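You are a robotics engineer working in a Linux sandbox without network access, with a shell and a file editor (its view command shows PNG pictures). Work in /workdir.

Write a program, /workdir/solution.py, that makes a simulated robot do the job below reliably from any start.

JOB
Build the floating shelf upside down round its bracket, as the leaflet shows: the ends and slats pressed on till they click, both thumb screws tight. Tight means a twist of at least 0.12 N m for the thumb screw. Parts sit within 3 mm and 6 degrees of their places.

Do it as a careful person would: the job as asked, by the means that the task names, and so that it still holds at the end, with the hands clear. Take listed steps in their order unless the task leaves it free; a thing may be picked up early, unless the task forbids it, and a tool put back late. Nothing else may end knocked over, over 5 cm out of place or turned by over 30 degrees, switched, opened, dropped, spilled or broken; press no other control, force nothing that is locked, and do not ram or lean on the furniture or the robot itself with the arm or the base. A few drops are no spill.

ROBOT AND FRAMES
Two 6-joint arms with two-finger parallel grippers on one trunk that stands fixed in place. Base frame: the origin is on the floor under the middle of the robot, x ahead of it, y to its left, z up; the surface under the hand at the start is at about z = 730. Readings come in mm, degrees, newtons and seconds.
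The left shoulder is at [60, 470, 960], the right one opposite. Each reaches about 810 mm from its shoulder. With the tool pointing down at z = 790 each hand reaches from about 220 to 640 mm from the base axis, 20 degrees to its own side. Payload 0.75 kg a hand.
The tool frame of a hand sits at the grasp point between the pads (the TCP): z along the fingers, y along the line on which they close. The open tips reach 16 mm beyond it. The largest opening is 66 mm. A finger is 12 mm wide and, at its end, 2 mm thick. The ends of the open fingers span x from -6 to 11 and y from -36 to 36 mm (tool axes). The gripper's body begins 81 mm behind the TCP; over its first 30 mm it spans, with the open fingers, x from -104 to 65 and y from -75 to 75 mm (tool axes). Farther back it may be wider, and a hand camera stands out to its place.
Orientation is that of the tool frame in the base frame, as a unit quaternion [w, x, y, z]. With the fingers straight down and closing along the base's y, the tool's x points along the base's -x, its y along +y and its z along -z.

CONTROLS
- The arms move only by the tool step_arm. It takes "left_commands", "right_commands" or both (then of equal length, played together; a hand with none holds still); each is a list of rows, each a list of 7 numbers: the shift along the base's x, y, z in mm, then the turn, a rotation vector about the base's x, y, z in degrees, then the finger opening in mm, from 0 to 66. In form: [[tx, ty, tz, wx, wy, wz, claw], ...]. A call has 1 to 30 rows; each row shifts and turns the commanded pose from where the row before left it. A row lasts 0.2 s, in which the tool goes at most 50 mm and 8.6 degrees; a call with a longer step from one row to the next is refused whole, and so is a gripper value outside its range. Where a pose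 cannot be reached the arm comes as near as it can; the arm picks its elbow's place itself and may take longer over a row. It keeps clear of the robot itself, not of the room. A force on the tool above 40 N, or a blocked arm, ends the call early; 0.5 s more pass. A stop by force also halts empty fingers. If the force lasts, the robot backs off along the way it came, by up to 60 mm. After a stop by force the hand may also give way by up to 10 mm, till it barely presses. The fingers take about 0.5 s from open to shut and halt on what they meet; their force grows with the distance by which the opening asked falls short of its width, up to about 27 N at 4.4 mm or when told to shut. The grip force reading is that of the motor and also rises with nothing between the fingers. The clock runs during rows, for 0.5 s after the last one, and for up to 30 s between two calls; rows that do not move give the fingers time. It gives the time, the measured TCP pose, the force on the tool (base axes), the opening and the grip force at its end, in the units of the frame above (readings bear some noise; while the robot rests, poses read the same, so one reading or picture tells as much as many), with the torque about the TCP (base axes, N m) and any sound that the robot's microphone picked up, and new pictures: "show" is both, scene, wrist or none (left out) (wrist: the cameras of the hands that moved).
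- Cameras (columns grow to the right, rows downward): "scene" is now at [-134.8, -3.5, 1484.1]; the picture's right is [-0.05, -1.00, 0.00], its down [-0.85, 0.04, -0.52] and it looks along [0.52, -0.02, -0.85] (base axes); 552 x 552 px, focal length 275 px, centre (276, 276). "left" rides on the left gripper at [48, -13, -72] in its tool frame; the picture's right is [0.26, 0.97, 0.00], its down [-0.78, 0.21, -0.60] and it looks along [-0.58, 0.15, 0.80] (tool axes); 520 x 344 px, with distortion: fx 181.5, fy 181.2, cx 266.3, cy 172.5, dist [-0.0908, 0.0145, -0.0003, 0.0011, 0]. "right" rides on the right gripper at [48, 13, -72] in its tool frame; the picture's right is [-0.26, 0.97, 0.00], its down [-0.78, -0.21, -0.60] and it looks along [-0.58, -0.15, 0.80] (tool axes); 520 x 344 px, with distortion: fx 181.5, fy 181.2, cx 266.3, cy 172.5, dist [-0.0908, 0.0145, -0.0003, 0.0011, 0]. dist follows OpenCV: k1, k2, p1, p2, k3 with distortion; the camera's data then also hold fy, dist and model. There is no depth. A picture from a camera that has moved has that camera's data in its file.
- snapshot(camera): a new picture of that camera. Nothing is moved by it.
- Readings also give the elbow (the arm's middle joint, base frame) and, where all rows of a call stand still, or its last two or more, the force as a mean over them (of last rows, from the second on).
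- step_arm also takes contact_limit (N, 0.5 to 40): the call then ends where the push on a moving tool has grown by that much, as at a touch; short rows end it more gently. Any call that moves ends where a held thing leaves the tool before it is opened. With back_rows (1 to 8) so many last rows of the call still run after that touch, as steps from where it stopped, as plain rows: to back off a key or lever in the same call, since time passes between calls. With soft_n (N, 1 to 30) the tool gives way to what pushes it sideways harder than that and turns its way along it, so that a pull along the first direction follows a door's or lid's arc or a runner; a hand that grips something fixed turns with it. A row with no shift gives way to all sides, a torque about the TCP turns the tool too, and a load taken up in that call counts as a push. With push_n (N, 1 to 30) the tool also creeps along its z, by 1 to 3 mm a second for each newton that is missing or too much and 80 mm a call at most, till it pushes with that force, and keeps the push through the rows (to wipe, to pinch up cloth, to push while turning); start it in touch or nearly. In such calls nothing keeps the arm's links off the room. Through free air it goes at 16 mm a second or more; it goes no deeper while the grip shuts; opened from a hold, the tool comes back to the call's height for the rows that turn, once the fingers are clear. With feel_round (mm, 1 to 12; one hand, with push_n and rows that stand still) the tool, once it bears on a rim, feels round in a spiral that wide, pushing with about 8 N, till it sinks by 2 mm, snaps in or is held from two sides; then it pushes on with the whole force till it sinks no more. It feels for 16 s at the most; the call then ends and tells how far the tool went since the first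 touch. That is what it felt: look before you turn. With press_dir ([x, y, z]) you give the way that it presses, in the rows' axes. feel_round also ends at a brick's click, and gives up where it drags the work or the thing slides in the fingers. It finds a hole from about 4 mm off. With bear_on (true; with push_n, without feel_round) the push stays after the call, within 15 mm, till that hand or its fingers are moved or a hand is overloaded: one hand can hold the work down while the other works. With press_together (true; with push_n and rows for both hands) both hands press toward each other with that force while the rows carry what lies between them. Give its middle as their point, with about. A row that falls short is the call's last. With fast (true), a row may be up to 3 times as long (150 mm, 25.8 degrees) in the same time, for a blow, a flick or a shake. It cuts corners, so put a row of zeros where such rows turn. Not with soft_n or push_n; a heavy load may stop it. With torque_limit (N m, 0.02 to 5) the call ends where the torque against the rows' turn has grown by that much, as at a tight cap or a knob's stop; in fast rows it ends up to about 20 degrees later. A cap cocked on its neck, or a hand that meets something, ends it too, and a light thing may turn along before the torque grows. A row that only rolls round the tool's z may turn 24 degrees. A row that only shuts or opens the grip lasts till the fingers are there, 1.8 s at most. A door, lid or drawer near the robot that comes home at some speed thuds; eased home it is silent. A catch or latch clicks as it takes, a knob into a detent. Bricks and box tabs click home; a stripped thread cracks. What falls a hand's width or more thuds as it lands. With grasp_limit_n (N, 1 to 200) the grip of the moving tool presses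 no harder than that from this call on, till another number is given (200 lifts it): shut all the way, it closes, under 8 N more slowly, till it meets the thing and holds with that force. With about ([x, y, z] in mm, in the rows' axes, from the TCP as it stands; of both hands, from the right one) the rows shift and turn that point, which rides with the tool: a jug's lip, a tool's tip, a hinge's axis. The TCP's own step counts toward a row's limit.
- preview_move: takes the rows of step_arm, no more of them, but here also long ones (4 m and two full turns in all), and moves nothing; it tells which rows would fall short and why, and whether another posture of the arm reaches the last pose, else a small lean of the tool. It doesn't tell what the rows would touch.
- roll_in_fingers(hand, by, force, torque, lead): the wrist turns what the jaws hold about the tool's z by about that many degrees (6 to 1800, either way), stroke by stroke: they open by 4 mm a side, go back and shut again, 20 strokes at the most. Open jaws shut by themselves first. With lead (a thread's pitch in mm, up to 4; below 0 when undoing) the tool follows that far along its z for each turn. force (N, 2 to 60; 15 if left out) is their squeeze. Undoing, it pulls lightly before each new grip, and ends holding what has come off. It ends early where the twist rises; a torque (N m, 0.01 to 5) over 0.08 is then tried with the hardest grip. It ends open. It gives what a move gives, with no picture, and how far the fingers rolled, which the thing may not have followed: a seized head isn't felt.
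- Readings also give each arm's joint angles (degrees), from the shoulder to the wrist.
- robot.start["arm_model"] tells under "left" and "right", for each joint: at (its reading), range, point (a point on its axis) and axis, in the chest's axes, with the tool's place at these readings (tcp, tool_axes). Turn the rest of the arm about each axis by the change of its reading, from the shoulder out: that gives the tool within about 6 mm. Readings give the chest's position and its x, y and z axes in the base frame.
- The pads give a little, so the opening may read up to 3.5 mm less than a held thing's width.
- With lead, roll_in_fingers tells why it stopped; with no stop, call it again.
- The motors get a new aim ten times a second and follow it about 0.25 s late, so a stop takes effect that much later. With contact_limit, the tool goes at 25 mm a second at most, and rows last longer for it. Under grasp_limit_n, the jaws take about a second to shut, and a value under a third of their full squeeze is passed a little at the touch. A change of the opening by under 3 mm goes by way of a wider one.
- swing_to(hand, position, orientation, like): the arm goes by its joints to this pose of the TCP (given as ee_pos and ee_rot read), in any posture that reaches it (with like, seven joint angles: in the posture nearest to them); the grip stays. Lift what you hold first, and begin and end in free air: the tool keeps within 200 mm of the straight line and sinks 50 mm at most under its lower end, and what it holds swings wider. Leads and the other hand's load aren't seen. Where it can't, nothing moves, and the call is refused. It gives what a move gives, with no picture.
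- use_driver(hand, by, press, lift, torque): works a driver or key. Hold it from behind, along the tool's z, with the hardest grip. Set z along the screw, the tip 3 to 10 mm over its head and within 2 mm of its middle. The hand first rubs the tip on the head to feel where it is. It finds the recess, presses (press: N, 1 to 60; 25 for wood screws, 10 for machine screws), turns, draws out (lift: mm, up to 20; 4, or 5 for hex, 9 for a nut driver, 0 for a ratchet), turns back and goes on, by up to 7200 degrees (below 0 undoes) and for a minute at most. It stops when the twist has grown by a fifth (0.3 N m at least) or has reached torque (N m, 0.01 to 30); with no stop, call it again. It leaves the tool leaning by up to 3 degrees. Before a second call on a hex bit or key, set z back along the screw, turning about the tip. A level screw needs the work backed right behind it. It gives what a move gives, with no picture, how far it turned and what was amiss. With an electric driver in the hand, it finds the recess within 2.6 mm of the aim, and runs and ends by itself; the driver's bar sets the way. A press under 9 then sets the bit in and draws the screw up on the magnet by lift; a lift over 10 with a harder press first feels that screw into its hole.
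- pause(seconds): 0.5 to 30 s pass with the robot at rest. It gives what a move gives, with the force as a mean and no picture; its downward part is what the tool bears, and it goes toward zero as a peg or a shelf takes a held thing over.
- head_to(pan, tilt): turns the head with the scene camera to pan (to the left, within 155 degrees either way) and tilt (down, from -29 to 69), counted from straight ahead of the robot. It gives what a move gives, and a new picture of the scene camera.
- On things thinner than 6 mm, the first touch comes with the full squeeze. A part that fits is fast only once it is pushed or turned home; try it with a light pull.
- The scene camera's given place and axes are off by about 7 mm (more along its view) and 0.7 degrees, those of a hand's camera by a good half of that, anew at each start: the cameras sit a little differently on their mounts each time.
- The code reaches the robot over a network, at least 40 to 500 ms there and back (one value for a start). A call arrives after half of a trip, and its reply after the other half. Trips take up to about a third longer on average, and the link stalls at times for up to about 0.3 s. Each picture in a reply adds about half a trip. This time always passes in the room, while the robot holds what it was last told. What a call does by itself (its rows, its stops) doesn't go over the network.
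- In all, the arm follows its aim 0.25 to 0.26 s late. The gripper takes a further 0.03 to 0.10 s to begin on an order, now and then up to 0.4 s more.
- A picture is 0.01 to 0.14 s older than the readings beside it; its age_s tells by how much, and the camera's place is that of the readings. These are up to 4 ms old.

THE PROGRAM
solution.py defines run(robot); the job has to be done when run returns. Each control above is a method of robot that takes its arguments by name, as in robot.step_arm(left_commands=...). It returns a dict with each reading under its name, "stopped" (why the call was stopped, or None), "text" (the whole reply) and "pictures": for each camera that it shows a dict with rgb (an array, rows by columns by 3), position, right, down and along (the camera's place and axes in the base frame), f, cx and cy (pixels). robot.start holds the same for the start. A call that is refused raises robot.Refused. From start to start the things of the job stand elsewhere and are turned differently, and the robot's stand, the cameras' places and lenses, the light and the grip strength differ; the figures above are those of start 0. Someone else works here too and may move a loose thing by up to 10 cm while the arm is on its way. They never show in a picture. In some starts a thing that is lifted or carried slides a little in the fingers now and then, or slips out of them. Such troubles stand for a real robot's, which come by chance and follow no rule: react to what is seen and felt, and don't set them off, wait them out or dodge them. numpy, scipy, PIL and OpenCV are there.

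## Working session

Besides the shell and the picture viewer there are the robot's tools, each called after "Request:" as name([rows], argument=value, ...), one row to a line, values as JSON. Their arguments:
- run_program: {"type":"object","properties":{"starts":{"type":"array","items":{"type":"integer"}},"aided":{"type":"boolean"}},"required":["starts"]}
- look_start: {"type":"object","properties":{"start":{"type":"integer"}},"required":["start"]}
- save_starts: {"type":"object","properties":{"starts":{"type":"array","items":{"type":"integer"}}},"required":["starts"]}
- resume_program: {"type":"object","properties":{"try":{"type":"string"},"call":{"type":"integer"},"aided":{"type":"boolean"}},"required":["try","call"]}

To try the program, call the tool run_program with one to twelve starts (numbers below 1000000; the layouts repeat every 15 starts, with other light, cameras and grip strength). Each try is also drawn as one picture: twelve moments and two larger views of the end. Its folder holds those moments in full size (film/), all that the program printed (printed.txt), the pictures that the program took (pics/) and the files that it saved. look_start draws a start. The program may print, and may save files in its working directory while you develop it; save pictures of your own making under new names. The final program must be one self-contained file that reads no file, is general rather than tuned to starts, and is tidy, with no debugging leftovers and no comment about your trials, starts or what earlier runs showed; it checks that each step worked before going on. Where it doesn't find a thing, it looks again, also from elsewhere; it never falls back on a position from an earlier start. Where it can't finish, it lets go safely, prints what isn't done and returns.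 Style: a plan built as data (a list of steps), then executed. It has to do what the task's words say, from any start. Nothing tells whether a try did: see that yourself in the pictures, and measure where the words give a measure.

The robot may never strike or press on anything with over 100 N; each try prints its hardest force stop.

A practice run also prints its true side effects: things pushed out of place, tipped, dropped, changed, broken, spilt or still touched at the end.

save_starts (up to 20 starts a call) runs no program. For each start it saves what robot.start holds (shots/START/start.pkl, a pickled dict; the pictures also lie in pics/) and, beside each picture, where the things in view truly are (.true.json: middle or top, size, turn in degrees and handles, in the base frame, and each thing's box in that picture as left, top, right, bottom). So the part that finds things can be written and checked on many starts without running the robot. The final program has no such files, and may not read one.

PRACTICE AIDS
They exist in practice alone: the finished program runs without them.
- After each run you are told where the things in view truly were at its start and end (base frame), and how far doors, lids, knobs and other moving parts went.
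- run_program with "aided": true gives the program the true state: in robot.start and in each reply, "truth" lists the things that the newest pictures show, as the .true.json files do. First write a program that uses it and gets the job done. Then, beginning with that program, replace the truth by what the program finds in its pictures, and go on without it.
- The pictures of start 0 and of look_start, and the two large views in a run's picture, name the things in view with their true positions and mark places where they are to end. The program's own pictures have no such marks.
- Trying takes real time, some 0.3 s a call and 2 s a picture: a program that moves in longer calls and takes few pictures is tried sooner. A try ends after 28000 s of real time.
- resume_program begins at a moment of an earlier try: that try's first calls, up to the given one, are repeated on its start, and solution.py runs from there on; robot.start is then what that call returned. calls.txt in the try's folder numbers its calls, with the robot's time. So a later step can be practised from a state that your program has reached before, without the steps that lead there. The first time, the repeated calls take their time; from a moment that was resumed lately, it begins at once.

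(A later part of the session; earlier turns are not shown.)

```bash
cd /workdir; cat src/i1_finding*
```

```text
# ---------------------------------------------------------------- finding things anywhere on the bench

BINS, NEAREST_X, OTHER_KIT_Y = 12, 212.0, -462.0
SCREW_LEANS = [UPRIGHT, HEADLONG] + [turn(Z, way) @ turn(Y, lean) for lean in (20, 42, 66, 94, 120)
                                     for way in range(0, 360, 45)]
SURVEYED = (-250, 260, -440, 470, 0, 0)
DIRECTIONS = np.float32(IN_THE_AIR[:300, :3, 2])
KNOB = np.array([0, 0, 25.5])
SHADES = {RIB: (0.85, 9), SPAR: (0.85, 9), END: (0, 0.65), SLAT: (0, 0.8), DRILLED: (0, 0.8)}


def resting(shape, face, level=0.0):
    """The pose of a shape that rests on a face, with its middle over the origin."""
    points = carry(face, shape.corners)
    low, high = points.min(0), points.max(0)
    return shift(*-(low + high)[:2] / 2, level - low[2]) @ face


def upright_enough(shape, places):
    """The flat and wide parts are not taken to lie on their backs."""
    return tilt(places) < (181 if shape in (RIB, SPAR, END) else 105)


def evenly(owners, count):
    """Picks some of the points on a shape's edges, a long edge counting for little more than a short one."""
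    worth = np.cumsum(1 / (1 + np.bincount(owners)[owners] * EDGE_STEP / (2 * EDGE_WORTH)))
    return np.searchsorted(worth, (np.arange(count) + 0.5) * worth[-1] / count)


@functools.cache
def probes(shape):
    """Points on a shape's edges, the steps along those edges, and which are seen from each direction."""
    chosen = evenly(shape.owners, 80)
    seen = [~shape.hides(3000 * way, shape.points[chosen]) for way in DIRECTIONS]
    return np.float32(shape.points[chosen]), np.float32(shape.steps[chosen]), np.array(seen)


def top_marks(shape, place, count=56):
    """Points on a shape's upper level edges, and the headings of those edges."""
    points, steps = carry(place, shape.points), shape.steps @ place[:3, :3].T
    eye = carry(inverse(place), place[:3, 3] + (1, 2, 5000))
    keep = (abs(steps[:, 2]) < 0.3) & ~shape.hides(eye, carry(inverse(place), points + Z), 0.5)
    chosen = np.flatnonzero(keep)[evenly(shape.owners[keep], count)]
    return points[chosen], np.degrees(np.arctan2(steps[chosen, 1], steps[chosen, 0]))


def stray_edges(view):
    """Which pixels are free of the fingers, and the edges in them that no known body accounts for."""
    free = np.ones(view.rgb.shape[:2], np.uint8)
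    for finger in view.fingers:
        for hull in FINGER.hulls:
            outline_pixels = cv2.convexHull(view.pixels(carry(finger.pose, hull)).clip(-2000, 2000).astype(np.int32))
            cv2.fillConvexPoly(free, outline_pixels, 0)
    free = cv2.erode(free, np.ones((7, 7), np.uint8))
    along_x, along_y, scale = view.slopes
    slopes = np.stack([along_x, along_y], -1) * scale[..., None, None]
    edges = cv2.Canny(*np.int16(1000 * np.moveaxis(slopes, -1, 0)), 12, 24, L2gradient=True) * free
    for marks in gather([view], None, 1, 3):
        for pixel in marks.pixels.round().astype(int):
            cv2.circle(edges, tuple(pixel), 2, 0, -1)
    rows, columns = np.nonzero(edges)
    slopes, pixels = slopes[rows, columns], np.c_[columns, rows]
    normals = unit(slopes[np.arange(len(slopes)), norm(slopes).argmax(1)])
    contrast = (slopes ** 2).sum((1, 2))
    return free, view.rays(pixels), view.rays(pixels + normals[:, ::-1] * (-1, 1)), contrast / (contrast + 0.045 ** 2)


def edge_cells(here, near, strength, size):
    """A grid that holds, for each heading, the edges that run from some places toward places near them."""
    cells, found = here.round().astype(int), np.zeros((*size, BINS), np.float32)
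    inside = ((cells >= 0) & (cells < size)).all(1)
    headings = np.arctan2(*(near - here).T[::-1])[inside] / np.pi * BINS
    for rounded in (np.floor, np.ceil):
        np.maximum.at(found, (*cells[inside].T, rounded(headings).astype(int) % BINS), strength[inside])
    return cv2.dilate(found, np.ones((3, 3), np.uint8))


def against_clutter(cells):
    """How far the edges of a grid stand out from those round them, with the heading as the first axis."""
    return np.ascontiguousarray(np.moveaxis(cv2.GaussianBlur(cells, (0, 0), 0.7) - 0.7 * cv2.blur(cells, (15, 15)), 2, 0))


class Traces:
    """The stray edges of a view, on a picture without distortion."""

    SIZE, LENS = np.array([700, 460]), np.array([[180, 0, 350], [0, 180, 230], [0, 0, 1.0]])

    def __init__(self, view, rays, beside, strength):
        self.eye, self.lens = view.pose[:3, 3], self.LENS @ view.pose[:3, :3].T
        here, near = ((r @ self.lens.T)[:, :2] / (r @ self.lens[2])[:, None] for r in (rays, beside))
        self.field = against_clutter(edge_cells(here, near, strength, self.SIZE))
        self.field[:, [0, -1]] = self.field[:, :, [0, -1]] = 0
        canvas = np.zeros(self.SIZE[::-1], np.uint8)
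        canvas[tuple(here[strength > 0.15].round().clip(0, self.SIZE - 1).astype(int).T[::-1])] = 1
        ends = cv2.HoughLinesP(canvas, 1, np.radians(0.5), 15, minLineLength=20, maxLineGap=5)
        ends = np.zeros((0, 2, 2)) if ends is None else ends.reshape(-1, 2, 2)
        self.segments = np.dstack([ends, np.ones((len(ends), 2))]) @ np.linalg.inv(self.lens).T

    def score(self, points, steps):
        """How strongly an edge runs along each step, at each point."""
        (x, y, z), (dx, dy, dz) = (np.moveaxis(np.float32(a) @ np.float32(self.lens.T), -1, 0)
                                   for a in (points - np.float32(self.eye), steps))
        x, y = x / np.maximum(z, 1), y / np.maximum(z, 1)
        ways = (np.arctan2(dy - y * dz, dx - x * dz) * (BINS / np.pi) + (BINS + 0.5)).astype(np.int32) % BINS
        return self.field[ways, *((a + 0.5).clip(0, size - 1).astype(np.int32) for a, size in zip((x, y), self.SIZE))]


class Chart:
    """What some views show, laid out on level planes over an area (x0, x1, y0, y1)."""

    def __init__(self, views, area, step):
        self.views, self.step, self.layers = views, step, {}
        self.grid = np.stack(np.meshgrid(np.arange(*area[:2], step), np.arange(*area[2:], step), indexing="ij"), -1)
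        self.edges = [stray_edges(view) for view in views]

    def lay_out(self, view, image, z):
        points = carry(inverse(view.pose), np.dstack([self.grid, np.full(self.grid.shape[:2], z)]))
        pixels = np.where(points[..., 2:] > 0.3 * norm(points)[..., None], view.project(points), -9)
        return cv2.remap(image.astype(np.float32), pixels.astype(np.float32), None, cv2.INTER_LINEAR)

    def worth(self, z):
        """How much each view counts at each place: nothing behind the fingers, and little far away."""
        result = [self.lay_out(view, free, z) / (1 + (norm(self.grid - view.pose[:2, 3]) / (view.pose[2, 3] - z)) ** 4)
                  for view, (free, *_) in zip(self.views, self.edges)]
        return result / (sum(result) + 0.3 * np.max(result, 0) + 0.05)

    def weights(self):
        return self.worth(BOARD_Z + 20)

    def layer(self, z):
        """For each heading, how well the views agree that an edge runs at this height."""
        z = 3 * round(z / 3)
        if z not in self.layers:
            total = np.zeros((*self.grid.shape[:2], BINS), np.float32)
            for view, weight, (_, rays, beside, strength) in zip(self.views, self.weights, self.edges):
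                eye = view.pose[:3, 3]
                here, near = [eye[:2] + r[:, :2] * (z - eye[2]) / np.minimum(r[:, 2:], -0.01) for r in (rays, beside)]
                here, near = (here - self.grid[0, 0]) / self.step, (near - self.grid[0, 0]) / self.step
                total += edge_cells(here, near, strength, total.shape[:2]) * weight[..., None]
            self.layers[z] = against_clutter(total)
        return self.layers[z]

    def peaks(self, scores, count):
        tops = (scores == cv2.dilate(scores, np.ones((7, 7), np.uint8))) & (scores > 0)
        return [tuple(cell) for cell in np.argwhere(tops)[np.argsort(-scores[tops])[:count]]]

    def matches(self, shape, place, angles, allowed, count):
        """The best scores and poses for a shape that is turned about the vertical and shifted."""
        points, headings = top_marks(shape, place)
        layers, size = [self.layer(z) for z in points[:, 2]], np.array(allowed.shape)
        best, turned = np.zeros(size, np.float32), np.zeros(size)
        first, last = np.argwhere(allowed).min(0), np.argwhere(allowed).max(0) + 1
        for angle in angles:
            total = np.zeros(size, np.float32)
            offsets = (carry(turn(Z, angle), points)[:, :2] / self.step).round().astype(int)
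            lows, highs = np.maximum(-offsets, first), np.minimum(size - offsets, last)
            ways = ((headings + angle) / 180 * BINS).round().astype(int) % BINS
            for layer, way, (i, j), (a, b), (c, d) in zip(layers, ways, offsets.tolist(), lows.tolist(), highs.tolist()):
                if c > a and d > b:
                    total[a:c, b:d] += layer[way, a + i:c + i, b + j:d + j]
            turned[total > best] = angle
            np.maximum(best, total, out=best)
        best *= allowed / np.float32(len(points))
        return [(best[cell], shift(*self.grid[cell]) @ turn(Z, turned[cell]) @ place) for cell in self.peaks(best, count)]

    def traces(self):
        return [Traces(view, *edges[1:]) for view, edges in zip(self.views, self.edges)]

    def traces_near(self, point):
        return sorted(self.traces, key=lambda traces: norm(traces.eye - point))[:4]

    def lines(self):
        """The ends of the straight stray edges on which the views agree best, at any slope."""
        heights, shares, found = np.arange(TABLE_Z + 3, TABLE_Z + 110, 3), np.linspace(0, 1, 12)[:, None], []
        for own in self.traces:
            for rays in own.segments[(own.segments[..., 2] < -0.2 * norm(own.segments)).all(1)]:
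                first, last = (own.eye + ray * ((heights - own.eye[2]) / ray[2])[:, None] for ray in rays)
                spans, middle = (last - first[:, None]).reshape(-1, 1, 3), (first[8] + last[8]) / 2
                if (middle[:2] > self.grid[0, 0]).all() and (middle[:2] < self.grid[-1, -1]).all():
                    points = np.repeat(first, len(last), 0)[:, None] + spans * shares
                    scores = sum(other.score(points, spans).mean(1) for other in self.traces_near(middle) if other is not own)
                    scores *= abs(unit(spans[:, 0])[:, 2]) < 0.8
                    best = scores.argmax()
                    found.append((scores[best] * min(norm(spans[best, 0]), 90) ** 0.5, points[best, [0, -1]]))
        lines = []
        for _, ends in sorted(found, key=lambda line: -line[0]):
            if len(lines) < 80 and all(norm(np.cross(ends - a, unit(b - a))).max() > 4 for a, b in lines):
                lines.append(ends)
        return lines

    def rate(self, shape, places):
        """How well the stray edges bear out a shape in each of a stack of poses."""
        (points, steps, seen), axes = probes(shape), np.float32(places).transpose(0, 2, 1)
        points, steps, scores = points @ axes[:, :3, :3] + axes[:, None, 3, :3], steps @ axes[:, :3, :3], []
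        for traces in self.traces_near(points[0].mean(0)):
            ways = np.einsum("nij,nj->ni", axes[:, :3, :3], np.float32(traces.eye) - axes[:, 3, :3])
            shown = seen[(ways @ DIRECTIONS.T).argmax(1)]
            scores.append((traces.score(points, steps) * shown).sum(1) / (shown.sum(1) + 4))
        return (np.mean(scores, 0) - 0.3 * np.std(scores, 0)) * (points[..., 2].min(1) > TABLE_Z - 4)

    def tumbled(self, shape, lines, count):
        """The best scores and poses, at any tilt, for a shape that has a long edge along one of some lines."""
        random, found, axis = np.random.default_rng(0), [], np.eye(3)[np.argmax(shape.high - shape.low)]
        spots = shape.points[(norm(shape.edges[:, 1] - shape.edges[:, 0])[shape.owners] > 30) & (abs(shape.steps @ axis) > 1)]
        jolts = np.r_[np.where(axis, 4, 1.2), np.where(axis, 3, 200 / np.ptp(shape.corners @ axis))]
        for first, last in lines:
            senses = Rotation.concatenate([Rotation.align_vectors(way, axis)[0] for way in (last - first, first - last)])
            turns = senses[np.arange(10000) % 2] * Rotation.from_rotvec(np.outer(random.uniform(0, 2 * np.pi, 10000), axis))
            places = poses(turns, (first + last) / 2 - turns.apply(random.choice(spots, len(turns))))
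            for size in (1.5, 1.5, 1, 1, 0.5):
                places = places[np.argsort(-self.rate(shape, places) * upright_enough(shape, places))[:30]]
                steps = random.normal(size=(900, 6)) * jolts * size
                places = np.r_[places, np.repeat(places, 30, 0) @ poses(Rotation.from_rotvec(steps[:, 3:], True), steps[:, :3])]
            found.append((self.rate(shape, places[:1])[0], places[0]))
        return sorted(found, key=lambda match: -match[0])[:count]

    def brass(self, count):
        """The best scores and places for a brass knob."""
        heights, found = np.arange(TABLE_Z + 6, TABLE_Z + 80, 6), []
        red, green, blue = np.moveaxis(np.log([cv2.GaussianBlur(view.rgb.astype(np.float32), (0, 0), 1) + 8
                                               for view in self.views]), 3, 0)
        for z in heights:
            total = 0
            for view, tint, weight in zip(self.views, 1.8 * green - blue - 0.8 * red, self.worth(z)):
                tint = cv2.GaussianBlur(self.lay_out(view, tint, z), (0, 0), 4 / self.step)
                spots = cv2.morphologyEx(tint, cv2.MORPH_TOPHAT, np.ones((int(34 / self.step) | 1,) * 2, np.uint8))
                round_it = np.zeros((int(44 / self.step) | 1,) * 2, np.uint8)
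                cv2.circle(round_it, (len(round_it) // 2,) * 2, len(round_it) // 2, 1)
                total = total + weight * np.minimum(spots, tint - cv2.dilate(tint, round_it)).clip(0, 0.3)
            found.append(total)
        best, level = np.max(found, 0).astype(np.float32), np.argmax(found, 0)
        best[level == len(heights) - 1] = 0
        return [(best[cell], np.r_[self.grid[cell], heights[level[cell]]]) for cell in self.peaks(best, count)]


def floor_under(bench, spots):
    """The height of the table, the board or the panel under each of some spots."""
    result = np.full(spots.shape[:-1], TABLE_Z)
    for body, top in ((bench.board, 0), (bench.panel, 10)):
        local = carry(inverse(body.pose), np.concatenate([spots, result[..., None]], -1))
        result[(abs(local[..., :2]) < body.shape.high[:2]).all(-1) & body.found] = BOARD_Z + top
    return result


def overlap(part, others):
    """The share of a part's outline that lies well inside other things. A screw may stand in a hole."""
    points = carry(part.pose, part.shape.points[part.shape.points[:, 2] > (20 if part.shape is SCREW else -1)])
    inside = [other.shape.clearance(carry(inverse(other.pose), points)) < -2.5 for other in others]
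    near = [other.shape not in (BOARD, PANEL, BRACKET) and norm(other.middle - part.middle) < 12 for other in others]
    return max(np.any([points[:, 2] < TABLE_Z - 4, *inside], 0).mean(), any(near))


def nearest_views(views, part, count=5):
    points = carry(part.pose, part.shape.points[::9]) * (1, 1, 0) + (part.middle[2] + 22) * Z
    seeing = [view for view in views if view.sees(points, border=12).mean() > 0.3]
    return sorted(seeing, key=lambda view: norm(view.pose[:3, 3] - part.middle))[:count]


def try_out(views, part, spread):
    """Fits a part that the views do not yet hold, and tells how well they bear it out."""
    views = [copy.copy(view) for view in views]
    for view in views:
        view.bodies = [*view.bodies, part]
    Fit(views, [part], {part.link: part.level_spread(*spread)}).seek(rounds=4, tries=400).refine()
    share, count = agreement(views, part)
    return share * count / (count + 8)


def wrong_shade(views, part):
    """By how much a part's upper side, against the whole picture, is too light or too dark for its kind."""
    top = max((carry(part.pose, hull) for hull in part.shape.hulls), key=lambda hull: np.ptp(hull, axis=0).max())
    points, ratios = (top + 2 * top.mean(0)) / 3, []
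    for view in views:
        columns, rows = view.pixels(points).round().clip(0, view.size - 1).astype(int).T
        ratios.append(np.median(view.rgb[rows, columns].mean(1)) / np.percentile(view.rgb.mean(2), 70))
    return abs(np.median(ratios) - np.clip(np.median(ratios), *SHADES.get(part.shape, (0, 9))))


def assembly(bench):
    """The shape of the panel with all that is seated on it."""
    placed = [(PANEL, np.eye(4))] + [(part.shape, part.link.value) for part in bench.kit if part.seat is not None]
    return Shape(lines=[edge for shape, place in placed for edge in carry(place, shape.edges)],
                 hulls=[carry(place, hull) for shape, place in placed for hull in shape.hulls])


def resting_guesses(bench, chart, kind):
    """Fitted poses in which a missing part may rest on a face, as parts, each with its score."""
    shape = assembly(bench) if kind is bench.panel else kind.shape
    count, floor, matches = len(bench.missing(kind.name)), floor_under(bench, chart.grid), []
    for face, level in RESTS[kind.shape]:
        allowed = (abs(floor - level) < (13 if level > BOARD_Z + 10 else 1)) & (chart.grid[..., 0] > NEAREST_X)
        if allowed.any():
            whole_turn = face is FLAT or kind.shape in (BRACKET, PANEL)
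            angles = range(0, 360 if whole_turn else 180, 2 if np.ptp(shape.corners) > 200 else 4)
            matches += chart.matches(shape, resting(shape, face, level), angles, allowed, count + 2)
    for match, place in sorted(matches, key=lambda match: -match[0])[:2 * count + 2]:
        part = Part(kind.name, shape, place)
        if views := nearest_views(chart.views, part):
            at_rest, place, height = try_out(views, part, (2, 2)), part.pose, part.middle[2]
            free = try_out(views, part, (1, 1, 2.5, 3))
            if kind is bench.panel or free < at_rest + 0.1 or part.middle[2] < height + 4:
                part.put(place)
            score = (at_rest + free) / 2 + match - 0.4 - wrong_shade(views, part)
            NOTE('rest', kind.name, match, chart.rate(shape, part.pose[None])[0], at_rest, free, wrong_shade(views, part), score, part.middle, tilt(part.pose))
            yield score, part


def tumbled_guesses(bench, chart, kind):
    """Fitted poses at any tilt for a missing part, also with its outline the other way up."""
    shape, middle = kind.shape, (kind.shape.low + kind.shape.high) / 2
    lines = [ends for ends in chart.lines if (abs(carry(inverse(bench.board.pose), ends.mean(0)) + 25 * X) < (210, 430, 99)).all()]
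    for _, place in chart.tumbled(shape, lines[:20], len(bench.missing(kind.name)) + 2):
        for face in (UPRIGHT, HEADLONG):
            part = Part(kind.name, shape, place @ shift(*middle) @ face @ shift(*-middle))
            if upright_enough(shape, part.pose) and (views := nearest_views(chart.views, part)):
                try_out(views, part, (3, 1.5, 3, 2))
                score = try_out(views, part, (1, 1, 1, 1)) + 0.5 * chart.rate(shape, part.pose[None])[0] - 0.22
                NOTE('tumb', kind.name, _, chart.rate(shape, part.pose[None])[0], score, wrong_shade(views, part), overlap(part, bench.bodies), part.middle, tilt(part.pose))
                yield score - wrong_shade(views, part) - 0.04 * (tilt(part.pose) > 120), part


def guesses(bench, chart, kind):
    """Where a missing part may be. One that was lost, or sought in vain before, may have tumbled."""
    found = list(resting_guesses(bench, chart, kind))
    if kind is not bench.panel and (kind.seen_before or bench.searches):
        found += tumbled_guesses(bench, chart, kind)
    return [(score + 0.1 * (kind.shape is DRILLED), part) for score, part in found]


def enough(bench):
    """The score at which a part counts as found. It is lower after searches in vain."""
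    return max(0.5 - 0.04 * bench.searches, 0.38)


def chart_of(bench, views, area):
    """A chart of what the views show besides the things that are known."""
    for view in views:
        view.bodies = [body for body in bench.bodies if not isinstance(body.on, Arm)] + view.fingers
    return Chart(views, area, 2.5)


def find_parts(bench, views, area):
    """Takes up the missing parts that the views show well, and gives names and places that are in doubt."""
    doubts = []
    for shapes in ((PANEL,), (BRACKET, DRILLED, SLAT, SPAR), (END, RIB)):
        kinds = {part.name: part for part in bench.missing() if part.shape in shapes}
        chart = chart_of(bench, views, area.clip(*surveyed_area(bench).reshape(2, 2).T.repeat(2, 1))) if kinds else None
        found = [guess for kind in kinds.values() for guess in guesses(bench, chart, kind)]
        for score, guess in sorted(found, key=lambda guess: -guess[0]):
            if bench.missing(guess.name) and overlap(guess, bench.bodies) < 0.1:
                if score > (0.35 if guess.name == "panel" else enough(bench)):
                    bench.missing(guess.name)[0].put(guess.pose)
                    say('found', guess.name, score, guess.middle, tilt(guess.pose))
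                elif score > 0.25:
                    doubts.append((guess.name, guess.middle))
    if bench.missing("thumb screw"):
        doubts += [("thumb screw", knob) for knob in knobs(bench, chart_of(bench, views, area))[:6]]
    return doubts


def knobs(bench, chart):
    """The places of brass things that are neither a known screw nor a bush, the likeliest first."""
    known = [carry(part.pose, KNOB) for part in bench.parts if part.shape is SCREW]
    known += [carry(part.pose, (x, 0, 6)) for part in bench.parts if part.shape is DRILLED and not part.fast for x in ARMS]
    return [knob for tint, knob in chart.brass(12) if carry(inverse(bench.board.pose), knob)[1] > OTHER_KIT_Y
            and tint > 0.05 and all(norm((knob - place)[:2]) > 16 for place in known)]


def leaning_screws(bench, views, knob):
    """Fitted poses for a screw with its knob at a place, as parts, each with its score."""
    trials = [Part("thumb screw", SCREW, shift(*knob) @ lean @ shift(*-KNOB)) for lean in SCREW_LEANS]
    trials = [trial for trial in trials if carry(trial.pose, SCREW.corners)[:, 2].min() > TABLE_Z - 8]
    trials.sort(key=lambda trial: overlap(trial, bench.bodies) - try_out(views, trial, (2, 8, 2.5, 8)))
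    return [(try_out(views, trial, (1, 4, 1.5, 4)) - overlap(trial, bench.bodies), trial) for trial in trials[:4]]


def find_screw(bench, views, point):
    """Takes up a screw that some close views show near a point. A bush is of brass too, but no screw."""
    for knob in knobs(bench, chart_of(bench, views, around(point, 60)))[:1]:
        hole = next((hole for hole in holes(bench) if norm(standing_in(hole)[:2, 3] - knob[:2]) < 10), None)
        found = [] if hole and hole.base is bench.panel else leaning_screws(bench, views, knob)
        if hole:
            trial = Part("thumb screw", SCREW)
            trial.put(standing_in(hole), hole.base)
            found.append((try_out(views, trial, (1.5, 0, 2.5 if hole.base is bench.panel else 1)) + 0.06, trial))
        say('screw', knob, [(round(score, 2), int(tilt(trial.pose)), trial.on and trial.on.name) for score, trial in found])
        score, trial = max(found, key=lambda guess: guess[0], default=(0, None))
        if score > enough(bench):
            bench.missing("thumb screw")[0].put(trial.pose, trial.on)


def surveyed_area(bench):
    points = carry(bench.board.pose, corners(SURVEYED))
    return np.c_[points.min(0), points.max(0)][:2].ravel()


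def around(point, reach):
    return np.add.outer(point[:2], (-reach, reach)).ravel()
```

```bash
cd /workdir; cat src/i2_looking* src/j_handling*
```

```text
# ---------------------------------------------------------------- where to look from

STATIONS = [*itertools.product((-170, 160), (-300, -90, 140, 340), [20]), *((-10, y, 20) for y in range(-390, 420, 200))]


def look_from(bench, arm, point, dislike, distance=200.0, slope=50.0, ahead=48.0):
    """Takes a hand to where its camera sees a point, and tells whether the arm reaches any such place.

    Dislike gives a cost for each level direction of view. The line of sight falls at about that slope,
    and lies that many degrees ahead of the fingers.
    """
    azimuths, slopes = np.array(list(itertools.product(range(0, 360, 15), range(40, 100, 10)))).T
    tools = np.array([turn(Z, a) @ turn(Y, s + ahead - 90) @ DOWN for a, s in zip(azimuths, slopes)])
    tools[:, :3, 3] = point - tools[:, :3, :3] @ (arm.mount.value[:3, 3] + distance * rotation_of(-ahead * Y) @ Z)
    directions = np.c_[np.cos(np.radians(azimuths)), np.sin(np.radians(azimuths)), 0 * azimuths]
    costs = (0.3 * strain(arm, tools) + dislike(directions) + ((slopes - slope) / 25) ** 2
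             + np.nan_to_num(norm(arm.joints_for(tools) - arm.joints)) / 200)
    for k in np.argsort(costs)[:np.isfinite(costs).sum()]:
        points = carry(tools[k], OPEN_HAND)
        if room(bench, points) > 20 and points[:, 2].min() > BOARD_Z + 55:
            park(bench, arm.other)
            arm.opening = FULL_OPENING
            travel(bench, arm, tools[k], 15)
            return True
    return False


def not_along(direction):
    """Dislikes looking along a direction."""
    return lambda directions: 4 * (directions @ direction) ** 2


def toward(direction):
    """Likes looking in a direction."""
    return lambda directions: -3 * directions @ direction


def arm_near(bench, point):
    return bench.left if point[1] > 0 else bench.right


def find_board(bench):
    """Finds the board and the panel with the head's camera, which is turned elsewhere if it fails."""
    board, panel = bench.board, bench.panel
    board.found = False
    for arm in bench.arms:
        park(bench, arm)
        arm.pin_command()
    if panel.found:
        bench.left.call("head_to", pan=bench.random.uniform(-20, 20), tilt=bench.random.uniform(50, 65))
    picture = bench.robot.snapshot(camera="scene")["pictures"]["scene"]
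    view = View(picture, [Link(camera_reading(picture))], [])
    chart = Chart([view], (150, 900, -800, 800), 4)
    anywhere = np.ones(chart.grid.shape[:2], bool)
    panel.put(chart.matches(PANEL, shift(z=BOARD_Z), range(0, 360, 2), anywhere, 1)[0][1])
    under = (abs(chart.grid - panel.pose[:2, 3]) < (150, 250)).all(-1)
    board.put(chart.matches(STOCKED, shift(z=BOARD_Z), range(-25, 26), under, 1)[0][1])
    view.bodies = [Body(STOCKED, board.chain), panel]
    Fit([view], None, {body.link: (4, 4, 0, 0, 0, 1) for body in (board, panel)}).seek().refine()
    say('scene', board.pose[:3, 3], heading(board.pose), panel.pose[:3, 3], agreement([view], panel))
    if agreement([view], panel)[0] < 0.5:
        raise Trouble("the head's camera does not show the panel")


def calibrate(bench, arm):
    """Has a hand find its camera's place, and then its own from three pictures of the panel."""
    side, shots, board, panel = SIDES[arm.hand], [], bench.board, bench.panel
    for way, aside in ((-side * Y, 60), (unit(X - side * Y), 130), (X, 60)):
        point = carry(panel.pose, (-40, aside * side, 0)) + bench.random.uniform(-15, 15, 3)
        if look_from(bench, arm, point, toward(way), 250, 60, 30):
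            if not shots:
                bench.calibrate_camera(arm)
            shots.append((arm.joints, arm.link, bench.view(arm)))
    before = board.link.value, panel.link.value
    for order in itertools.permutations(shots):
        arm.forget()
        board.link.value, panel.link.value = before
        for arm.joints, arm.link, view in order:
            arm.link.value = arm.true_pose(arm.joints)
            bench.look(arm, {board: board.level_spread(3, 0.7)}, view)
        arm.read(arm.reply)
        if min((agreement([view], panel)[0] for *_, view in shots), default=0) > 0.55:
            return
    raise Trouble(f"the {arm.hand} hand's pictures do not fit the panel")


def get_bearings(bench):
    """Finds the board and the panel, and how wrong each arm's readings are."""
    find_board(bench)
    for arm in bench.arms:
        calibrate(bench, arm)
    bench.block.put(bench.board.pose @ BLOCK_PLACE)
    bench.surveyed = True


def overview(bench):
    """Pictures from above the whole board, never twice from the same places."""
    views, stations = [], carry(bench.board.pose, STATIONS + bench.random.uniform(-20, 20, np.shape(STATIONS)))
    for arm in sorted(bench.arms, key=lambda arm: abs(arm.pose[1, 3])):
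        points = [point for point in stations if arm_near(bench, point) is arm]
        while points:
            point = points.pop(np.argmin(norm(points - arm.pose[:3, 3])))
            if look_from(bench, arm, point, not_along(Y), 260, 75, 15):
                views.append(bench.look(arm))
    bench.block.put(bench.board.pose @ BLOCK_PLACE)
    Fit(views, [bench.block], {bench.block.link: bench.block.level_spread(3, 1)}).seek().refine()
    say('block', gap(bench.board.pose @ BLOCK_PLACE, bench.block.pose), agreement(views, bench.block))
    return views


def close_ups(bench, point, distance):
    """Pictures of a point from three sides."""
    arm, ways = arm_near(bench, point), ring(0, 0, 0, 1, 3) @ rotation_of(Z * bench.random.uniform(0, 120))
    return [bench.look(arm) for way in ways if look_from(bench, arm, point, toward(way), distance, 55, 27)]


def search(bench, views, area):
    """Takes up the missing parts that some views show, after a closer look where they leave a doubt."""
    for name, point in find_parts(bench, views, area) if views else ():
        if bench.missing(name) and all(norm(part.middle - point) > 20 for part in bench.loose(name)):
            views = close_ups(bench, point, 180 if name == "thumb screw" else 230)
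            if views and name == "thumb screw":
                find_screw(bench, views, point)
            elif views:
                find_parts(bench, views, around(point, 220))


def find_missing(bench):
    """Looks for each missing part round the place where it was last seen, and then all over the bench."""
    arm = arm_near(bench, bench.panel.middle)
    if bench.panel.found and bench.target is not None and look_from(bench, arm, bench.panel.middle, not_along(Y), 260, 60, 27):
        bench.check(arm, bench.panel, 3)
    for part in bench.missing():
        if not part.found and part.seen_before:
            point = np.r_[part.middle[:2], BOARD_Z + 15]
            search(bench, close_ups(bench, point, 270), around(point, 260))
    if bench.missing():
        search(bench, overview(bench), surveyed_area(bench))
    bench.searches = bench.searches + 1 if bench.missing() else 0
    if bench.missing():
        raise Trouble("not found: " + ", ".join(part.name for part in bench.missing()))
# ---------------------------------------------------------------- taking, carrying and leaving parts

EASY_LEG, DETOUR_COST = 7.0, 1.5


def outward(arm, place):
    """The level direction from an arm's shoulder to a pose. Joints have the least play that way."""
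    return unit((place[:3, 3] - shoulder(arm.hand)) * (1, 1, 0))


def load(arm, force, point):
    """The force and torque at the tool that make a force at some point."""
    return np.r_[force, np.cross(point - arm.pose[:3, 3], force)]


def tool_for(arm, place):
    return place @ inverse(arm.held.link.value)


def holds(arm, width):
    return abs(arm.width + 1.2 - width) < min(2.5, width / 2)


def take_hold(arm, part, grasp, refuge):
    part.put(part.pose, arm)
    arm.held, part.grasp, part.refuge, part.misfit = part, grasp, refuge, False
    part.square_to_pads()


def pick(bench, arm, part, grasp):
    """Shuts the fingers on a part, after a look from the side and two on the way down."""
    park(bench, arm.other)
    look_from(bench, arm, part.middle, not_along(part.length))
    bench.check(arm, part, 3)
    away = Z - 0.2 * outward(arm, part.pose)
    travel(bench, arm, moved(part.pose @ grasp.pose, 65 * away), 12)
    bench.check(arm, part, 0.7)
    arm.opening = opening_for(bench, part.pose @ grasp.pose, grasp.width, part, part)[0]
    arm.glide(moved(part.pose @ grasp.pose, 30 * Z + 2 * away), rest=1)
    bench.check(arm, part, 0.5)
    target = part.pose @ grasp.pose
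    for height in (18, 6, 0):
        arm.glide(moved(target, height * Z), 5)
    arm.go(target, grasp.within, 4, tries=6)
    say('at', part.name, gap(target, arm.pose))
    arm.grip(0)
    say('width', arm.width, arm.squeeze)
    if not holds(arm, grasp.width):
        let_go(bench, arm)
        raise Trouble(f"the fingers missed the {part.name}")
    take_hold(arm, part, grasp, part.pose)


def let_go(bench, arm, on=None):
    """Opens the fingers no wider than they need, draws them off, and only then opens them wide."""
    part, arm.held = arm.held, None
    if part is bench.panel:
        part.put(shift(*part.pose[:2, 3], BOARD_Z) @ turn(Z, heading(part.pose)))
    elif part:
        part.put(part.pose, on)
    arm.grip(opening_for(bench, arm.pose, arm.width + 1.2, part, part)[0] if part else arm.width + 10)
    arm.glide(moved(arm.pose, 45 * Z), 6)
    arm.grip(FULL_OPENING)


def lift(bench, arm):
    arm.glide(moved(arm.pose, 60 * Z), 8, rest=1)
    bench.look(arm)


def hand_over(bench, taker, grasp, place, refuge):
    """Has the other hand hold its part at a pose in the air, and takes it from there."""
    giver, part = taker.other, taker.other.held
    travel(bench, giver, tool_for(giver, place), 8)
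    bench.look(giver)
    taker.opening = FULL_OPENING
    travel(bench, taker, part.pose @ grasp.pose @ shift(z=-STAND_OFF), 12)
    for back, size in ((70, 4), (35, 2), (18, 1.2)):
        taker.glide(part.pose @ grasp.pose @ shift(z=-back), 8, rest=1)
        view = bench.look(taker, {part: seen_from(grasp.pose @ PINCH, np.repeat([size, 0.6 * size], 3))})
        taker.opening = min(grasp.width + 16, FULL_OPENING) if back < 70 else FULL_OPENING
    if agreement([view], part)[0] < 0.4:
        raise Trouble(f"the {part.name} is not seen well in the {giver.hand} hand")
    target = part.pose @ grasp.pose
    taker.glide(target, 4)
    taker.go(target, 2, 4)
    say('at', part.name, gap(target, taker.pose))
    taker.grip(0)
    if not holds(taker, grasp.width):
        raise Trouble(f"the {taker.hand} hand missed the {part.name}")
    giver.held = None
    take_hold(taker, part, grasp, refuge)
    giver.grip(opening_for(bench, giver.pose, giver.width + 1.2, part, part)[0])
    giver.glide(giver.pose @ shift(z=-STAND_OFF), 8)
    park(bench, giver)
    bench.look(taker)


def set_out(bench, leg):
    """Gets a part off the bench and into the hand of a leg."""
    part, arm, grasp, bench.leg = leg.start.part, leg.arm, leg.grasp, leg
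    say('LEG', part.name, leg.cost, arm.hand, type(leg.start).__name__, gap(np.eye(4), grasp.pose).round(), leg.goal.place[:3, 3], heading(leg.goal.place))
    if isinstance(leg.start, Passing):
        _, given, place = leg.start.ways[bench.arms.index(arm), GRASPS[part.shape].index(grasp)]
        pick(bench, arm.other, part, given)
        lift(bench, arm.other)
        hand_over(bench, arm, grasp, place, leg.goal.place)
    else:
        pick(bench, arm, part, grasp)
        lift(bench, arm)


def put_down(bench, arm, place):
    """Sets the held part down lightly, and looks where it has come to lie."""
    part, away = arm.held, Z - 0.15 * outward(arm, place)
    if part.shape is SCREW and stand_screw(bench, arm, place):
        return
    travel(bench, arm, tool_for(arm, moved(place, 50 * away)), 12)
    for height in (25, 10, 3):
        bench.look(arm)
        arm.glide(tool_for(arm, moved(place, height * away)), 5)
    for _ in range(3):
        height = part.pose[2, 3] - place[2, 3]
        arm.through([tool_for(arm, moved(place, height * Z))] * 2, push=load(arm, -2 * Z, part.middle))
        if part.pose[2, 3] - place[2, 3] > height - 0.8:
            break
    aside = (part.pose - place)[:3, 3] * (1, 1, 0)
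    let_go(bench, arm)
    part.put(moved(place, aside))
    bench.check(arm, part, 1.8)


def starts_of(bench, part):
    """The ways to get hold of a part: as it lies, or else by way of the other hand."""
    start = Stop(bench, part, part.pose)
    yield start
    yield Passing(start)


def in_zone(part, zone):
    return any(body.shape.clearance(carry(inverse(body.pose) @ part.pose, part.shape.points)).min() < 0 for body in zone)


def carry_off(bench, part, zone):
    """Takes a part to a free spot outside a zone, which is a list of bodies."""
    leg = next((leg for start in starts_of(bench, part) if (leg := best_detour(start, zone)).arm), None)
    if leg is None:
        raise Trouble(f"there is no other place for the {part.name}")
    set_out(bench, leg)
    put_down(bench, leg.arm, leg.goal.place)


def clear(bench, zone, parts):
    for part in parts:
        if in_zone(part, zone):
            carry_off(bench, part, zone)


def make_room(bench, part):
    """Carries off the loose things that keep the hands from a part. Tells whether there were any."""
    alone, others = Stop(bench, part, part.pose), [other for other in bench.loose() if other is not part]
    alone.apart = alone.apart + others
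    for _, grasp in sorted(ranked(alone, 0) + ranked(alone, 1), key=lambda choice: choice[0])[:10]:
        zone = [Body(HAND_ZONE, [Link(part.pose @ grasp.pose)])]
        if any(in_zone(other, zone) for other in others):
            clear(bench, zone, others)
            return True
    return False


def best_route(bench, parts, goals):
    """The first leg of the best way to one of some stops: straight, by a free spot, or from hand to hand."""
    for starts in zip(*[starts_of(bench, part) for part in parts]):
        leg = Leg(np.inf)
        if isinstance(starts[0], Stop) or parts[0].shape is SCREW:
            for start, goal in itertools.product(starts, goals):
                leg = cheapest([leg, best_leg(start, goal, leg.cost)])
        if leg.cost > EASY_LEG:
            detour = cheapest(best_detour(start, [], goals) for start in starts)
            leg = cheapest([leg, detour._replace(cost=detour.cost + DETOUR_COST)])
        if leg.arm:
            return leg
    return Leg(np.inf)


def fetch(bench, name, seat, lift_by=0.0):
    """Gets a loose part into a hand that reaches its seat. Gives the arm, and the seat turned to suit."""
    for _ in range(5):
        parts = bench.loose(name)
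        seats, zone = alike(parts[0].shape, seat), [Body(parts[0].shape.surround(8), [bench.panel.link, Link(seat)])]
        clear(bench, zone, [part for part in bench.loose() if part.name != name])
        first = [part for part in parts if in_zone(part, zone)] or [part for part in parts if tilt(part.pose) > 60]
        for group in (first[:1], parts):
            goals = [Stop(bench, (group or parts)[0], bench.panel.pose @ each, 1, lift_by) for each in seats]
            if (leg := best_route(bench, group, goals)).arm:
                break
        else:
            if any(make_room(bench, part) for part in parts):
                continue
            for part in parts:
                part.lose()
            raise Trouble(f"no hand can bring the {name} to its place")
        set_out(bench, leg)
        if leg.goal in goals:
            return leg.arm, seats[goals.index(leg.goal)]
        put_down(bench, leg.arm, leg.goal.place)
    raise Trouble(f"the {name} did not get to its place")


def drag(bench, target):
    """Slides the panel over the board toward a pose."""
    panel = bench.panel
    leg = best_leg(Stop(bench, panel, panel.pose), Stop(bench, panel, target, lift=80))
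    if leg.arm is None:
        raise Trouble("no hand can slide the panel")
    arm, bench.leg = leg.arm, leg
    pick(bench, arm, panel, leg.grasp)
    goal = tool_for(arm, target)
    goal[2, 3] = arm.pose[2, 3]
    arm.glide(goal, 5, rest=2)
    arm.glide(moved(goal, (goal - arm.pose)[:3, 3] * (0.7, 0.7, 0)), 2, rest=2)
    let_go(bench, arm)
    bench.check(arm, panel, 3)
```

```bash
cd /workdir; cat src/k_seating*
```

```text
# ---------------------------------------------------------------- seating parts on the panel

MOUTH = -51.5


class Seating:
    """Moves a held part near its seat on the panel, or on another base.

    Offsets are in the seat's axes, with x and y counted away from the arm's shoulder. Dips are the
    angles by which the far end and the far side of the part hang low.
    """

    def __init__(self, bench, arm, seat, base=None):
        self.bench, self.arm, self.part, self.seat, self.clicks = bench, arm, arm.held, seat, bench.clicks
        self.base = base or bench.panel
        way = outward(arm, self.place) @ self.place[:3, :3]
        self.signs, self.out = np.where(way < -1e-3, -1, 1), abs(way)
        self.signs[2] = 1
        self.side = np.cross(Z, self.out)

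    @property
    def place(self):
        return self.base.pose @ self.seat

    @property
    def offset(self):
        return gap(self.place, self.part.pose)[:3] * self.signs

    @property
    def clicked(self):
        return self.bench.clicks > self.clicks

    def tool(self, offset, dips=(0, 0)):
        angles = -self.signs[1] * dips[1], self.signs[0] * dips[0], 0
        return tool_for(self.arm, self.place @ twist(np.r_[self.signs * offset, angles]))

    def check(self):
        if self.base is self.bench.panel:
            self.bench.check(self.arm, self.base)
        else:
            self.bench.look(self.arm, {self.base: self.base.level_spread(2, 0.7)})

    def hover(self, offset, dips=(0, 0), above=32):
        """Comes down to an offset, with looks on the way."""
        slope = Z - 0.2 * self.out
        travel(self.bench, self.arm, self.tool(offset + above * slope, dips), 12)
        self.check()
        for height in (16, 7):
            self.arm.glide(self.tool(offset + height * slope, dips), 4)
            self.bench.look(self.arm)
        self.arm.glide(self.tool(offset, dips), 4)
        say('hover', offset, self.offset)

    def bear(self, spots, force, dips=(0, 0)):
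        """Passes over some spots while bearing down. Tells how far the part sank."""
        height = self.offset[2]
        self.arm.through([self.tool(np.r_[spot[:2], height], dips) for spot in spots],
                         push=load(self.arm, -force * Z, self.part.pose[:3, 3]))
        say(' bear', spots[-1][:2], force, (gap(self.place, self.part.pose) * np.r_[self.signs, 1, 1, 1]).round(1), tru(self.arm, self.part.name[:4]))
        return height - self.offset[2]

    def sweep(self, rim, dips, way, dither, back=2.2):
        """Creeps along a way with a low corner bearing on the rim, and levels the part as it sinks in."""
        along, share, sunk = -back, 1.0, self.bear([-back * way] * 3, 3, dips)
        for _ in range(20):
            inside = self.offset[2] < rim - 2.2
            share = max(0.0, share - 0.34 * inside)
            step = 0.8 * (sunk < 1 or share > 0)
            spots = [(along + step * k / 6) * way + np.sin(k * np.pi / 3) * dither for k in range(1, 7)]
            along, sunk = along + step, self.bear(spots, 3 + 1.5 * inside, np.multiply(dips, share))
            if self.clicked or along > 5 or (share == 0 and sunk < 1 and self.offset[2] < 2.5):
                break

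    def leave(self, force=1.0, dips=(0, 0)):
        """Eases the load and lets go. Gives how far the part's corners are then from their places."""
        self.bear([self.offset] * 2, force, dips)
        let_go(self.bench, self.arm, self.base)
        self.part.fast = self.clicked
        return self.inspect()

    def inspect(self, spread=None):
        """Looks for the part in its seat, and gives how far its corners are from their places."""
        part = self.part
        left = part.link.value
        part.put(self.place, self.base)
        self.check()
        view = self.bench.look(self.arm, {part: spread or (0.8, 0.4, 2, 0.3, 100 / part.shape.high[0], 0.3)})
        misses = carry(part.link.value, part.shape.corners) - carry(self.seat, part.shape.corners)
        say('FINAL', part.name, gap(self.seat, part.link.value), 'high', misses[:, 2].max(), agreement([view], part))
        if agreement([view], part)[0] < 0.48 and not part.fast:
            part.link.value = left
            part.lose()
            raise Trouble(f"the {part.name} is not seen in its place")
        return misses


def lowest(part, dips):
    """How far a part's low corner hangs under the middle of its foot."""
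    return np.radians(dips) @ part.shape.high[:2]


def press(bench, point):
    """Presses on a point of the panel's axes with shut fingers. Tells whether a click was heard."""
    tools = np.array([shift(*point) @ turn(Z, way) @ turn(Y, lean) @ DOWN @ shift(-3.5, 0, -16.3)
                      for way in range(0, 360, 15) for lean in (0, 10, -10, 20, -20)])
    costs = np.array([strain(arm, bench.panel.pose @ tools) + 30 * (1 + tools[:, 2, 2]) for arm in bench.arms])
    side, index = np.unravel_index(costs.argmin(), costs.shape)
    arm, clicks = bench.arms[side], bench.clicks
    park(bench, arm.other)
    travel(bench, arm, moved(bench.panel.pose @ tools[index], 40 * Z), 8)
    bench.check(arm, bench.panel)
    tool = bench.panel.pose @ tools[index]
    arm.grip(0)
    arm.glide(moved(tool, 4 * Z), 4)
    for force in (5, 9, 14, 20):
        if bench.clicks == clicks:
            arm.through([moved(tool, Z * (arm.pose - tool)[2, 3])] * 3, push=load(arm, -force * Z, carry(bench.panel.pose, point)))
            say('press', force, (arm.pose - tool)[:3, 3], tru(arm, 'slat'))
    arm.through([arm.pose] * 2)
    arm.glide(moved(arm.pose, 45 * Z), 6)
    arm.grip(FULL_OPENING)
    bench.check(arm, bench.panel)
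    return bench.clicks > clicks


def seat_rib(job):
    rim = 5 + lowest(job.part, (3, 3))
    job.hover((rim + 3) * Z - 2.8 * job.out, (3, 3))
    job.sweep(rim, (3, 3), job.out, 2.5 * job.side)
    job.bear([job.offset + 1.0 * X] * 3, 5)
    job.part.misfit = job.leave()[:, 2].max() > 3
    if job.part.misfit:
        raise Trouble("the rib rides on the rim of its groove")


def seat_spar(job):
    """Pecks till the spar's notches take the ribs, then slides it along them into theirs.

    It is never slid lengthwise while it bears on the ribs, for that would roll them over.
    """
    job.hover(np.array([0, -5, 35.0]))
    for tried, x in enumerate(np.resize([0, 0.7, -0.7, 0, 1.4, -1.4, 0.4, 2.1, -2.1], 27)):
        if tried:
            job.arm.glide(job.tool((x, -5, 42)), 4)
            if tried % 3 == 0:
                job.check()
            job.arm.glide(job.tool((x, -5, 35)), 3)
        stalls = 0
        while stalls < 2 and job.offset[2] > 25:
            stalls += job.bear([(x, -5)] * 2, 2.5 + stalls) < 1
        if job.offset[2] <= 25:
            break
    else:
        raise Trouble("the spar's notches did not take the ribs")
    for _ in range(8):
        if job.offset[2] < 15.5 or job.bear([(0, -4.5)] * 2, 4, (0, 2)) < 1:
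            break
    job.sweep(14, (0, 2), Y, 0.8 * Y, 3.5)
    job.bear([(0, job.offset[1])] * 3, 6)
    if job.offset[2] > 6:
        raise Trouble("the ribs' notches did not take the spar")
    job.leave()


def seat_end(job):
    rim = 6 + lowest(job.part, (1, 2))
    job.hover((rim + 3) * Z - 2.8 * job.out, (1, 2), 40)
    job.sweep(rim, (1, 2), job.out, 2.5 * job.side)
    job.bear([job.offset] * 3, 8)
    if not job.clicked and job.offset[2] > 4:
        raise Trouble("the end did not find its dowels")
    job.leave()


class Threading:
    """Moves the held bracket by the tips of its arms. The first is the one that the hand's camera sees."""

    def __init__(self, job):
        self.job, self.arm = job, job.arm
        self.tips = np.array([(50, y, 16) for y in sorted(ARMS, key=lambda y: y * job.part.grasp.pose[1, 0])])

    @property
    def reach(self):
        """How far each tip is past the mouth of its window."""
        return carry(inverse(self.job.place) @ self.job.part.pose, self.tips)[:, 0] - 50 - MOUTH

    def tool(self, depth, y, z, lag=0.0, rise=0.0):
        """Has the first tip so deep in its window, the second behind and above it, and both a little low."""
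        swing = np.degrees([rise, 0, lag]) / (self.tips[1] - self.tips[0])[1] + 2.5 * Y
        place = pose(rotation_of(swing), self.tips[0] + (MOUTH + depth, y, z)) @ shift(*-self.tips[0])
        return tool_for(self.arm, self.job.place @ place)

    def rub(self, depth, y, *rest):
        self.arm.through([self.tool(depth, y + side, *rest) for side in (0.7, -0.7, 0)], push=np.zeros(6))

    def goes_in(self, tip, tool):
        self.arm.glide(tool, 1.5, push=np.zeros(6))
        self.job.check()
        say('bracket', tip, self.reach, gap(self.job.place, self.job.part.pose), tru(self.arm, 'bracket', 'panel'))
        return self.reach[tip] > 4

    def first_tip(self, y):
        """Rubs the first tip down the spar's face. Tells whether it has found its window."""
        self.arm.glide(self.tool(-9, y, 8, 9, 3), 4)
        self.job.check()
        self.arm.glide(self.tool(-4, y, 3, 9, 3), 3)
        self.job.bench.look(self.arm)
        for k in range(7):
            self.rub(min(k, 3) - 0.5, y, 2.5 - 0.8 * k, 9, 3)
        return self.goes_in(0, self.tool(8, y, -1, 9, 3))

    def second_tip(self, y, high, low):
        """Rubs the second tip down the spar's face, while the first stays in its window."""
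        self.arm.glide(self.tool(8, y, -1, 11, high), 2, push=np.zeros(6))
        for k, rise in enumerate(np.arange(high, low, -0.8)):
            self.rub(10, y, -1, max(9 - k, 7), rise)
        self.rub(11, y, -1, 7, (high + low) / 2)
        return self.goes_in(1, self.tool(13, y, -1, 5, 0))


def seat_bracket(job):
    """Feels for the spar's windows with one tip after the other, and slides the bracket in."""
    arm, bracket = job.arm, Threading(job)
    travel(job.bench, arm, bracket.tool(-14, 0, 25, 9, 3), 8)
    job.check()
    try:
        if not any(bracket.first_tip(y) and (bracket.second_tip(y, 5, -3.5) or bracket.second_tip(-y, 8, -6.5))
                   for y in (0, 1, -1, 0.5, 2, -2)):
            raise Trouble("the bracket's arms did not find the windows")
        for x in (-30, -20, -10, -3, 0, 0, 0, 0):
            if x or abs(job.offset[0]) > 0.7:
                arm.glide(bracket.tool(x - MOUTH, 0, -0.03 * (x - MOUTH)), 2)
                job.check()
                say('slide', x, gap(job.place, job.part.pose), tru(arm, 'bracket', 'panel'))
        if bracket.reach.min() + MOUTH < -3:
            raise Trouble("the bracket stuck on its way in")
    except Trouble:
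        if holds(arm, job.part.grasp.width):
            arm.glide(bracket.tool(-12, 0, 0), 3)
        raise
    job.leave()


def seat_slat(job):
    dips = (0, -3.5)
    job.hover(np.array([0, -0.5, 8.0]), dips, 40)
    job.bear([(0, 0)] * 3, 2.5, dips)
    for radius in (1.2, 2.0, 2.8, 3.4, 1.0):
        if not job.clicked:
            job.bear(ring(0, 0, 0, radius, 8), 3, dips)
    job.leave(2, dips)


def sink_screw(job, depth):
    """Feels for a hole with the screw's tip, in wider circles till it sinks, lowers it in and lets go."""
    arm, radii, radius = job.arm, iter((0.8, 1.5, 2.2, 2.9, 3.6, 4.3, 5, 3.2, 1.5)), 0
    job.hover(3 * Z, above=40)
    for _ in range(16):
        if job.bear(ring(0, 0, 0, radius, 6 + int(radius)), 1.5) < 0.8:
            radius = next(radii, None)
        if job.offset[2] < -4.5 or radius is None:
            break
    if job.offset[2] <= -2:
        arm.glide(job.tool(-8 * Z), 1.5)
        job.bench.look(arm)
    if job.offset[2] > -4.5:
        raise Trouble("the thumb screw did not find its hole")
    for z in (-13, -depth):
        arm.glide(job.tool(z * Z), 1.5)
    job.bear([(0, 0)] * 2, 1)
    let_go(job.bench, arm, job.base)
    job.seat = job.seat @ shift(z=-depth)
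    job.inspect((0.3, 0.3, 3.5, 1, 1, 0))


def seat_screw(job):
    sink_screw(job, THREAD_START + 2)


def stand_screw(bench, arm, place):
    """If a pose is that of a screw in a bush or in the block, stands the held screw there."""
    for hole in holes(bench):
        if norm((standing_in(hole) - place)[:2, 3]) < 8:
            seat = hole.place @ turn(Z, heading(inverse(standing_in(hole)) @ place))
            sink_screw(Seating(bench, arm, seat, hole.base), min(hole.depth + 2, BLOCK_DEPTH - 1))
            return True
    return False


# ---------------------------------------------------------------- tightening

STROKE, KNOB_OPENING = 160.0, 42.0
TIGHT, WRUNG = 0.13, (0.21, 0.19, 0.16)


class Winder:
    """Turns a thumb screw that stands in its bush, stroke by stroke, with the fingers straight down."""

    def __init__(self, bench, screw):
        self.bench, self.screw = bench, screw
        tools = np.array(alike(SCREW, screw.pose @ shift(z=37.5) @ DOWN))
        self.arm = min(bench.arms, key=lambda arm: strain(arm, tools).min())

    @property
    def depth(self):
        return (self.screw.seat - self.screw.link.value)[2, 3]

    def tool(self, roll, aside=0.0):
        joints = self.arm.joints_for(self.screw.pose @ shift(z=37.5) @ DOWN)
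        if np.isnan(joints).any():
            raise Trouble("no hand reaches the thumb screw")
        return self.arm.true_pose(np.r_[joints[:5], roll]) @ shift(-aside)

    def approach(self):
        arm = self.arm
        park(self.bench, arm.other)
        travel(self.bench, arm, moved(self.tool(-STROKE), 35 * Z), 8)
        self.measure(2.5)
        arm.opening = KNOB_OPENING
        arm.glide(moved(self.tool(-STROKE), 8 * Z), 4)

    def measure(self, spread):
        self.bench.check(self.arm, self.bench.panel)
        view = self.bench.look(self.arm, {self.screw: (0, 0, spread, 0, 0, 0)})
        say('depth', self.depth, agreement([view], self.screw), tru(self.arm, 'screw', 'panel'))

    def grip(self, aside=0.0, within=1.5):
        """Shuts the fingers on the knob, which may lie aside of the axis, where it fills more of the pads."""
        arm = self.arm
        self.measure(1)
        tool = self.tool(arm.joints[5], aside)
        if arm.miss(tool, 0) > within + 0.5:
            arm.go(tool, within, 3, lever=0, tries=6)
            arm.relax()
        say('grip', gap(tool, arm.pose))
        arm.grip(0)
        if not holds(arm, 22.4):
            raise Trouble("the fingers missed the thumb screw")

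    def stroke(self):
        """Turns the screw on, and tells whether the twist has risen to that of a tight screw."""
        arm = self.arm
        self.grip()
        try:
            arm.roll_to(STROKE, 20 if self.depth < THREAD_END - 2 else 8, torque_limit=TIGHT)
            resists = False
        except Trouble:
            resists = "torque" in str(arm.reply["stopped"])
        say('stroke', resists, arm.joints[5], arm.torque, arm.width)
        arm.grip(KNOB_OPENING)
        arm.roll_to(-STROKE)
        return resists

    def restart(self):
        """Lifts a screw that has dropped past the start of its thread, and lowers it upright."""
        self.grip()
        for depth in (THREAD_START - 5, THREAD_START + 2):
            self.screw.link.value = self.screw.seat @ shift(z=-depth)
            self.arm.glide(self.tool(self.arm.joints[5]), 1.5, rest=1)
        self.arm.grip(KNOB_OPENING)
        self.arm.relax()
        self.measure(3)

    def wring(self):
        """A stop by torque winds back, so the last turn runs on till the pads slip. Gives its twist."""
        arm = self.arm
        self.grip(3.5, 1.0)
        arm.roll_to(arm.aim[5] + 20, 2)
        reached = abs(arm.torque[2]) * holds(arm, 22.4)
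        say('finish', reached, arm.torque, arm.width)
        arm.grip(KNOB_OPENING)
        arm.roll_to(-STROKE)
        return reached


def tighten(bench, step):
    winder, idle = Winder(bench, bench.part_in(step.seat)), 0
    winder.approach()
    if winder.depth > THREAD_END - 2 and not winder.screw.turned:
        winder.restart()
    for _ in range(20):
        winder.screw.turned = True
        if winder.stroke():
            winder.measure(1)
            winder.screw.fast = winder.depth > THREAD_END - 2 and any(winder.wring() > least for least in WRUNG)
        idle = idle + 1 if winder.depth > THREAD_END - 1 else 0
        if winder.screw.fast or idle > 5:
            break
    winder.arm.glide(moved(winder.arm.pose, 45 * Z), 6)
    winder.arm.grip(FULL_OPENING)
    if not winder.screw.fast:
        winder.screw.turned = False
        raise Trouble("the thumb screw did not get tight")
```

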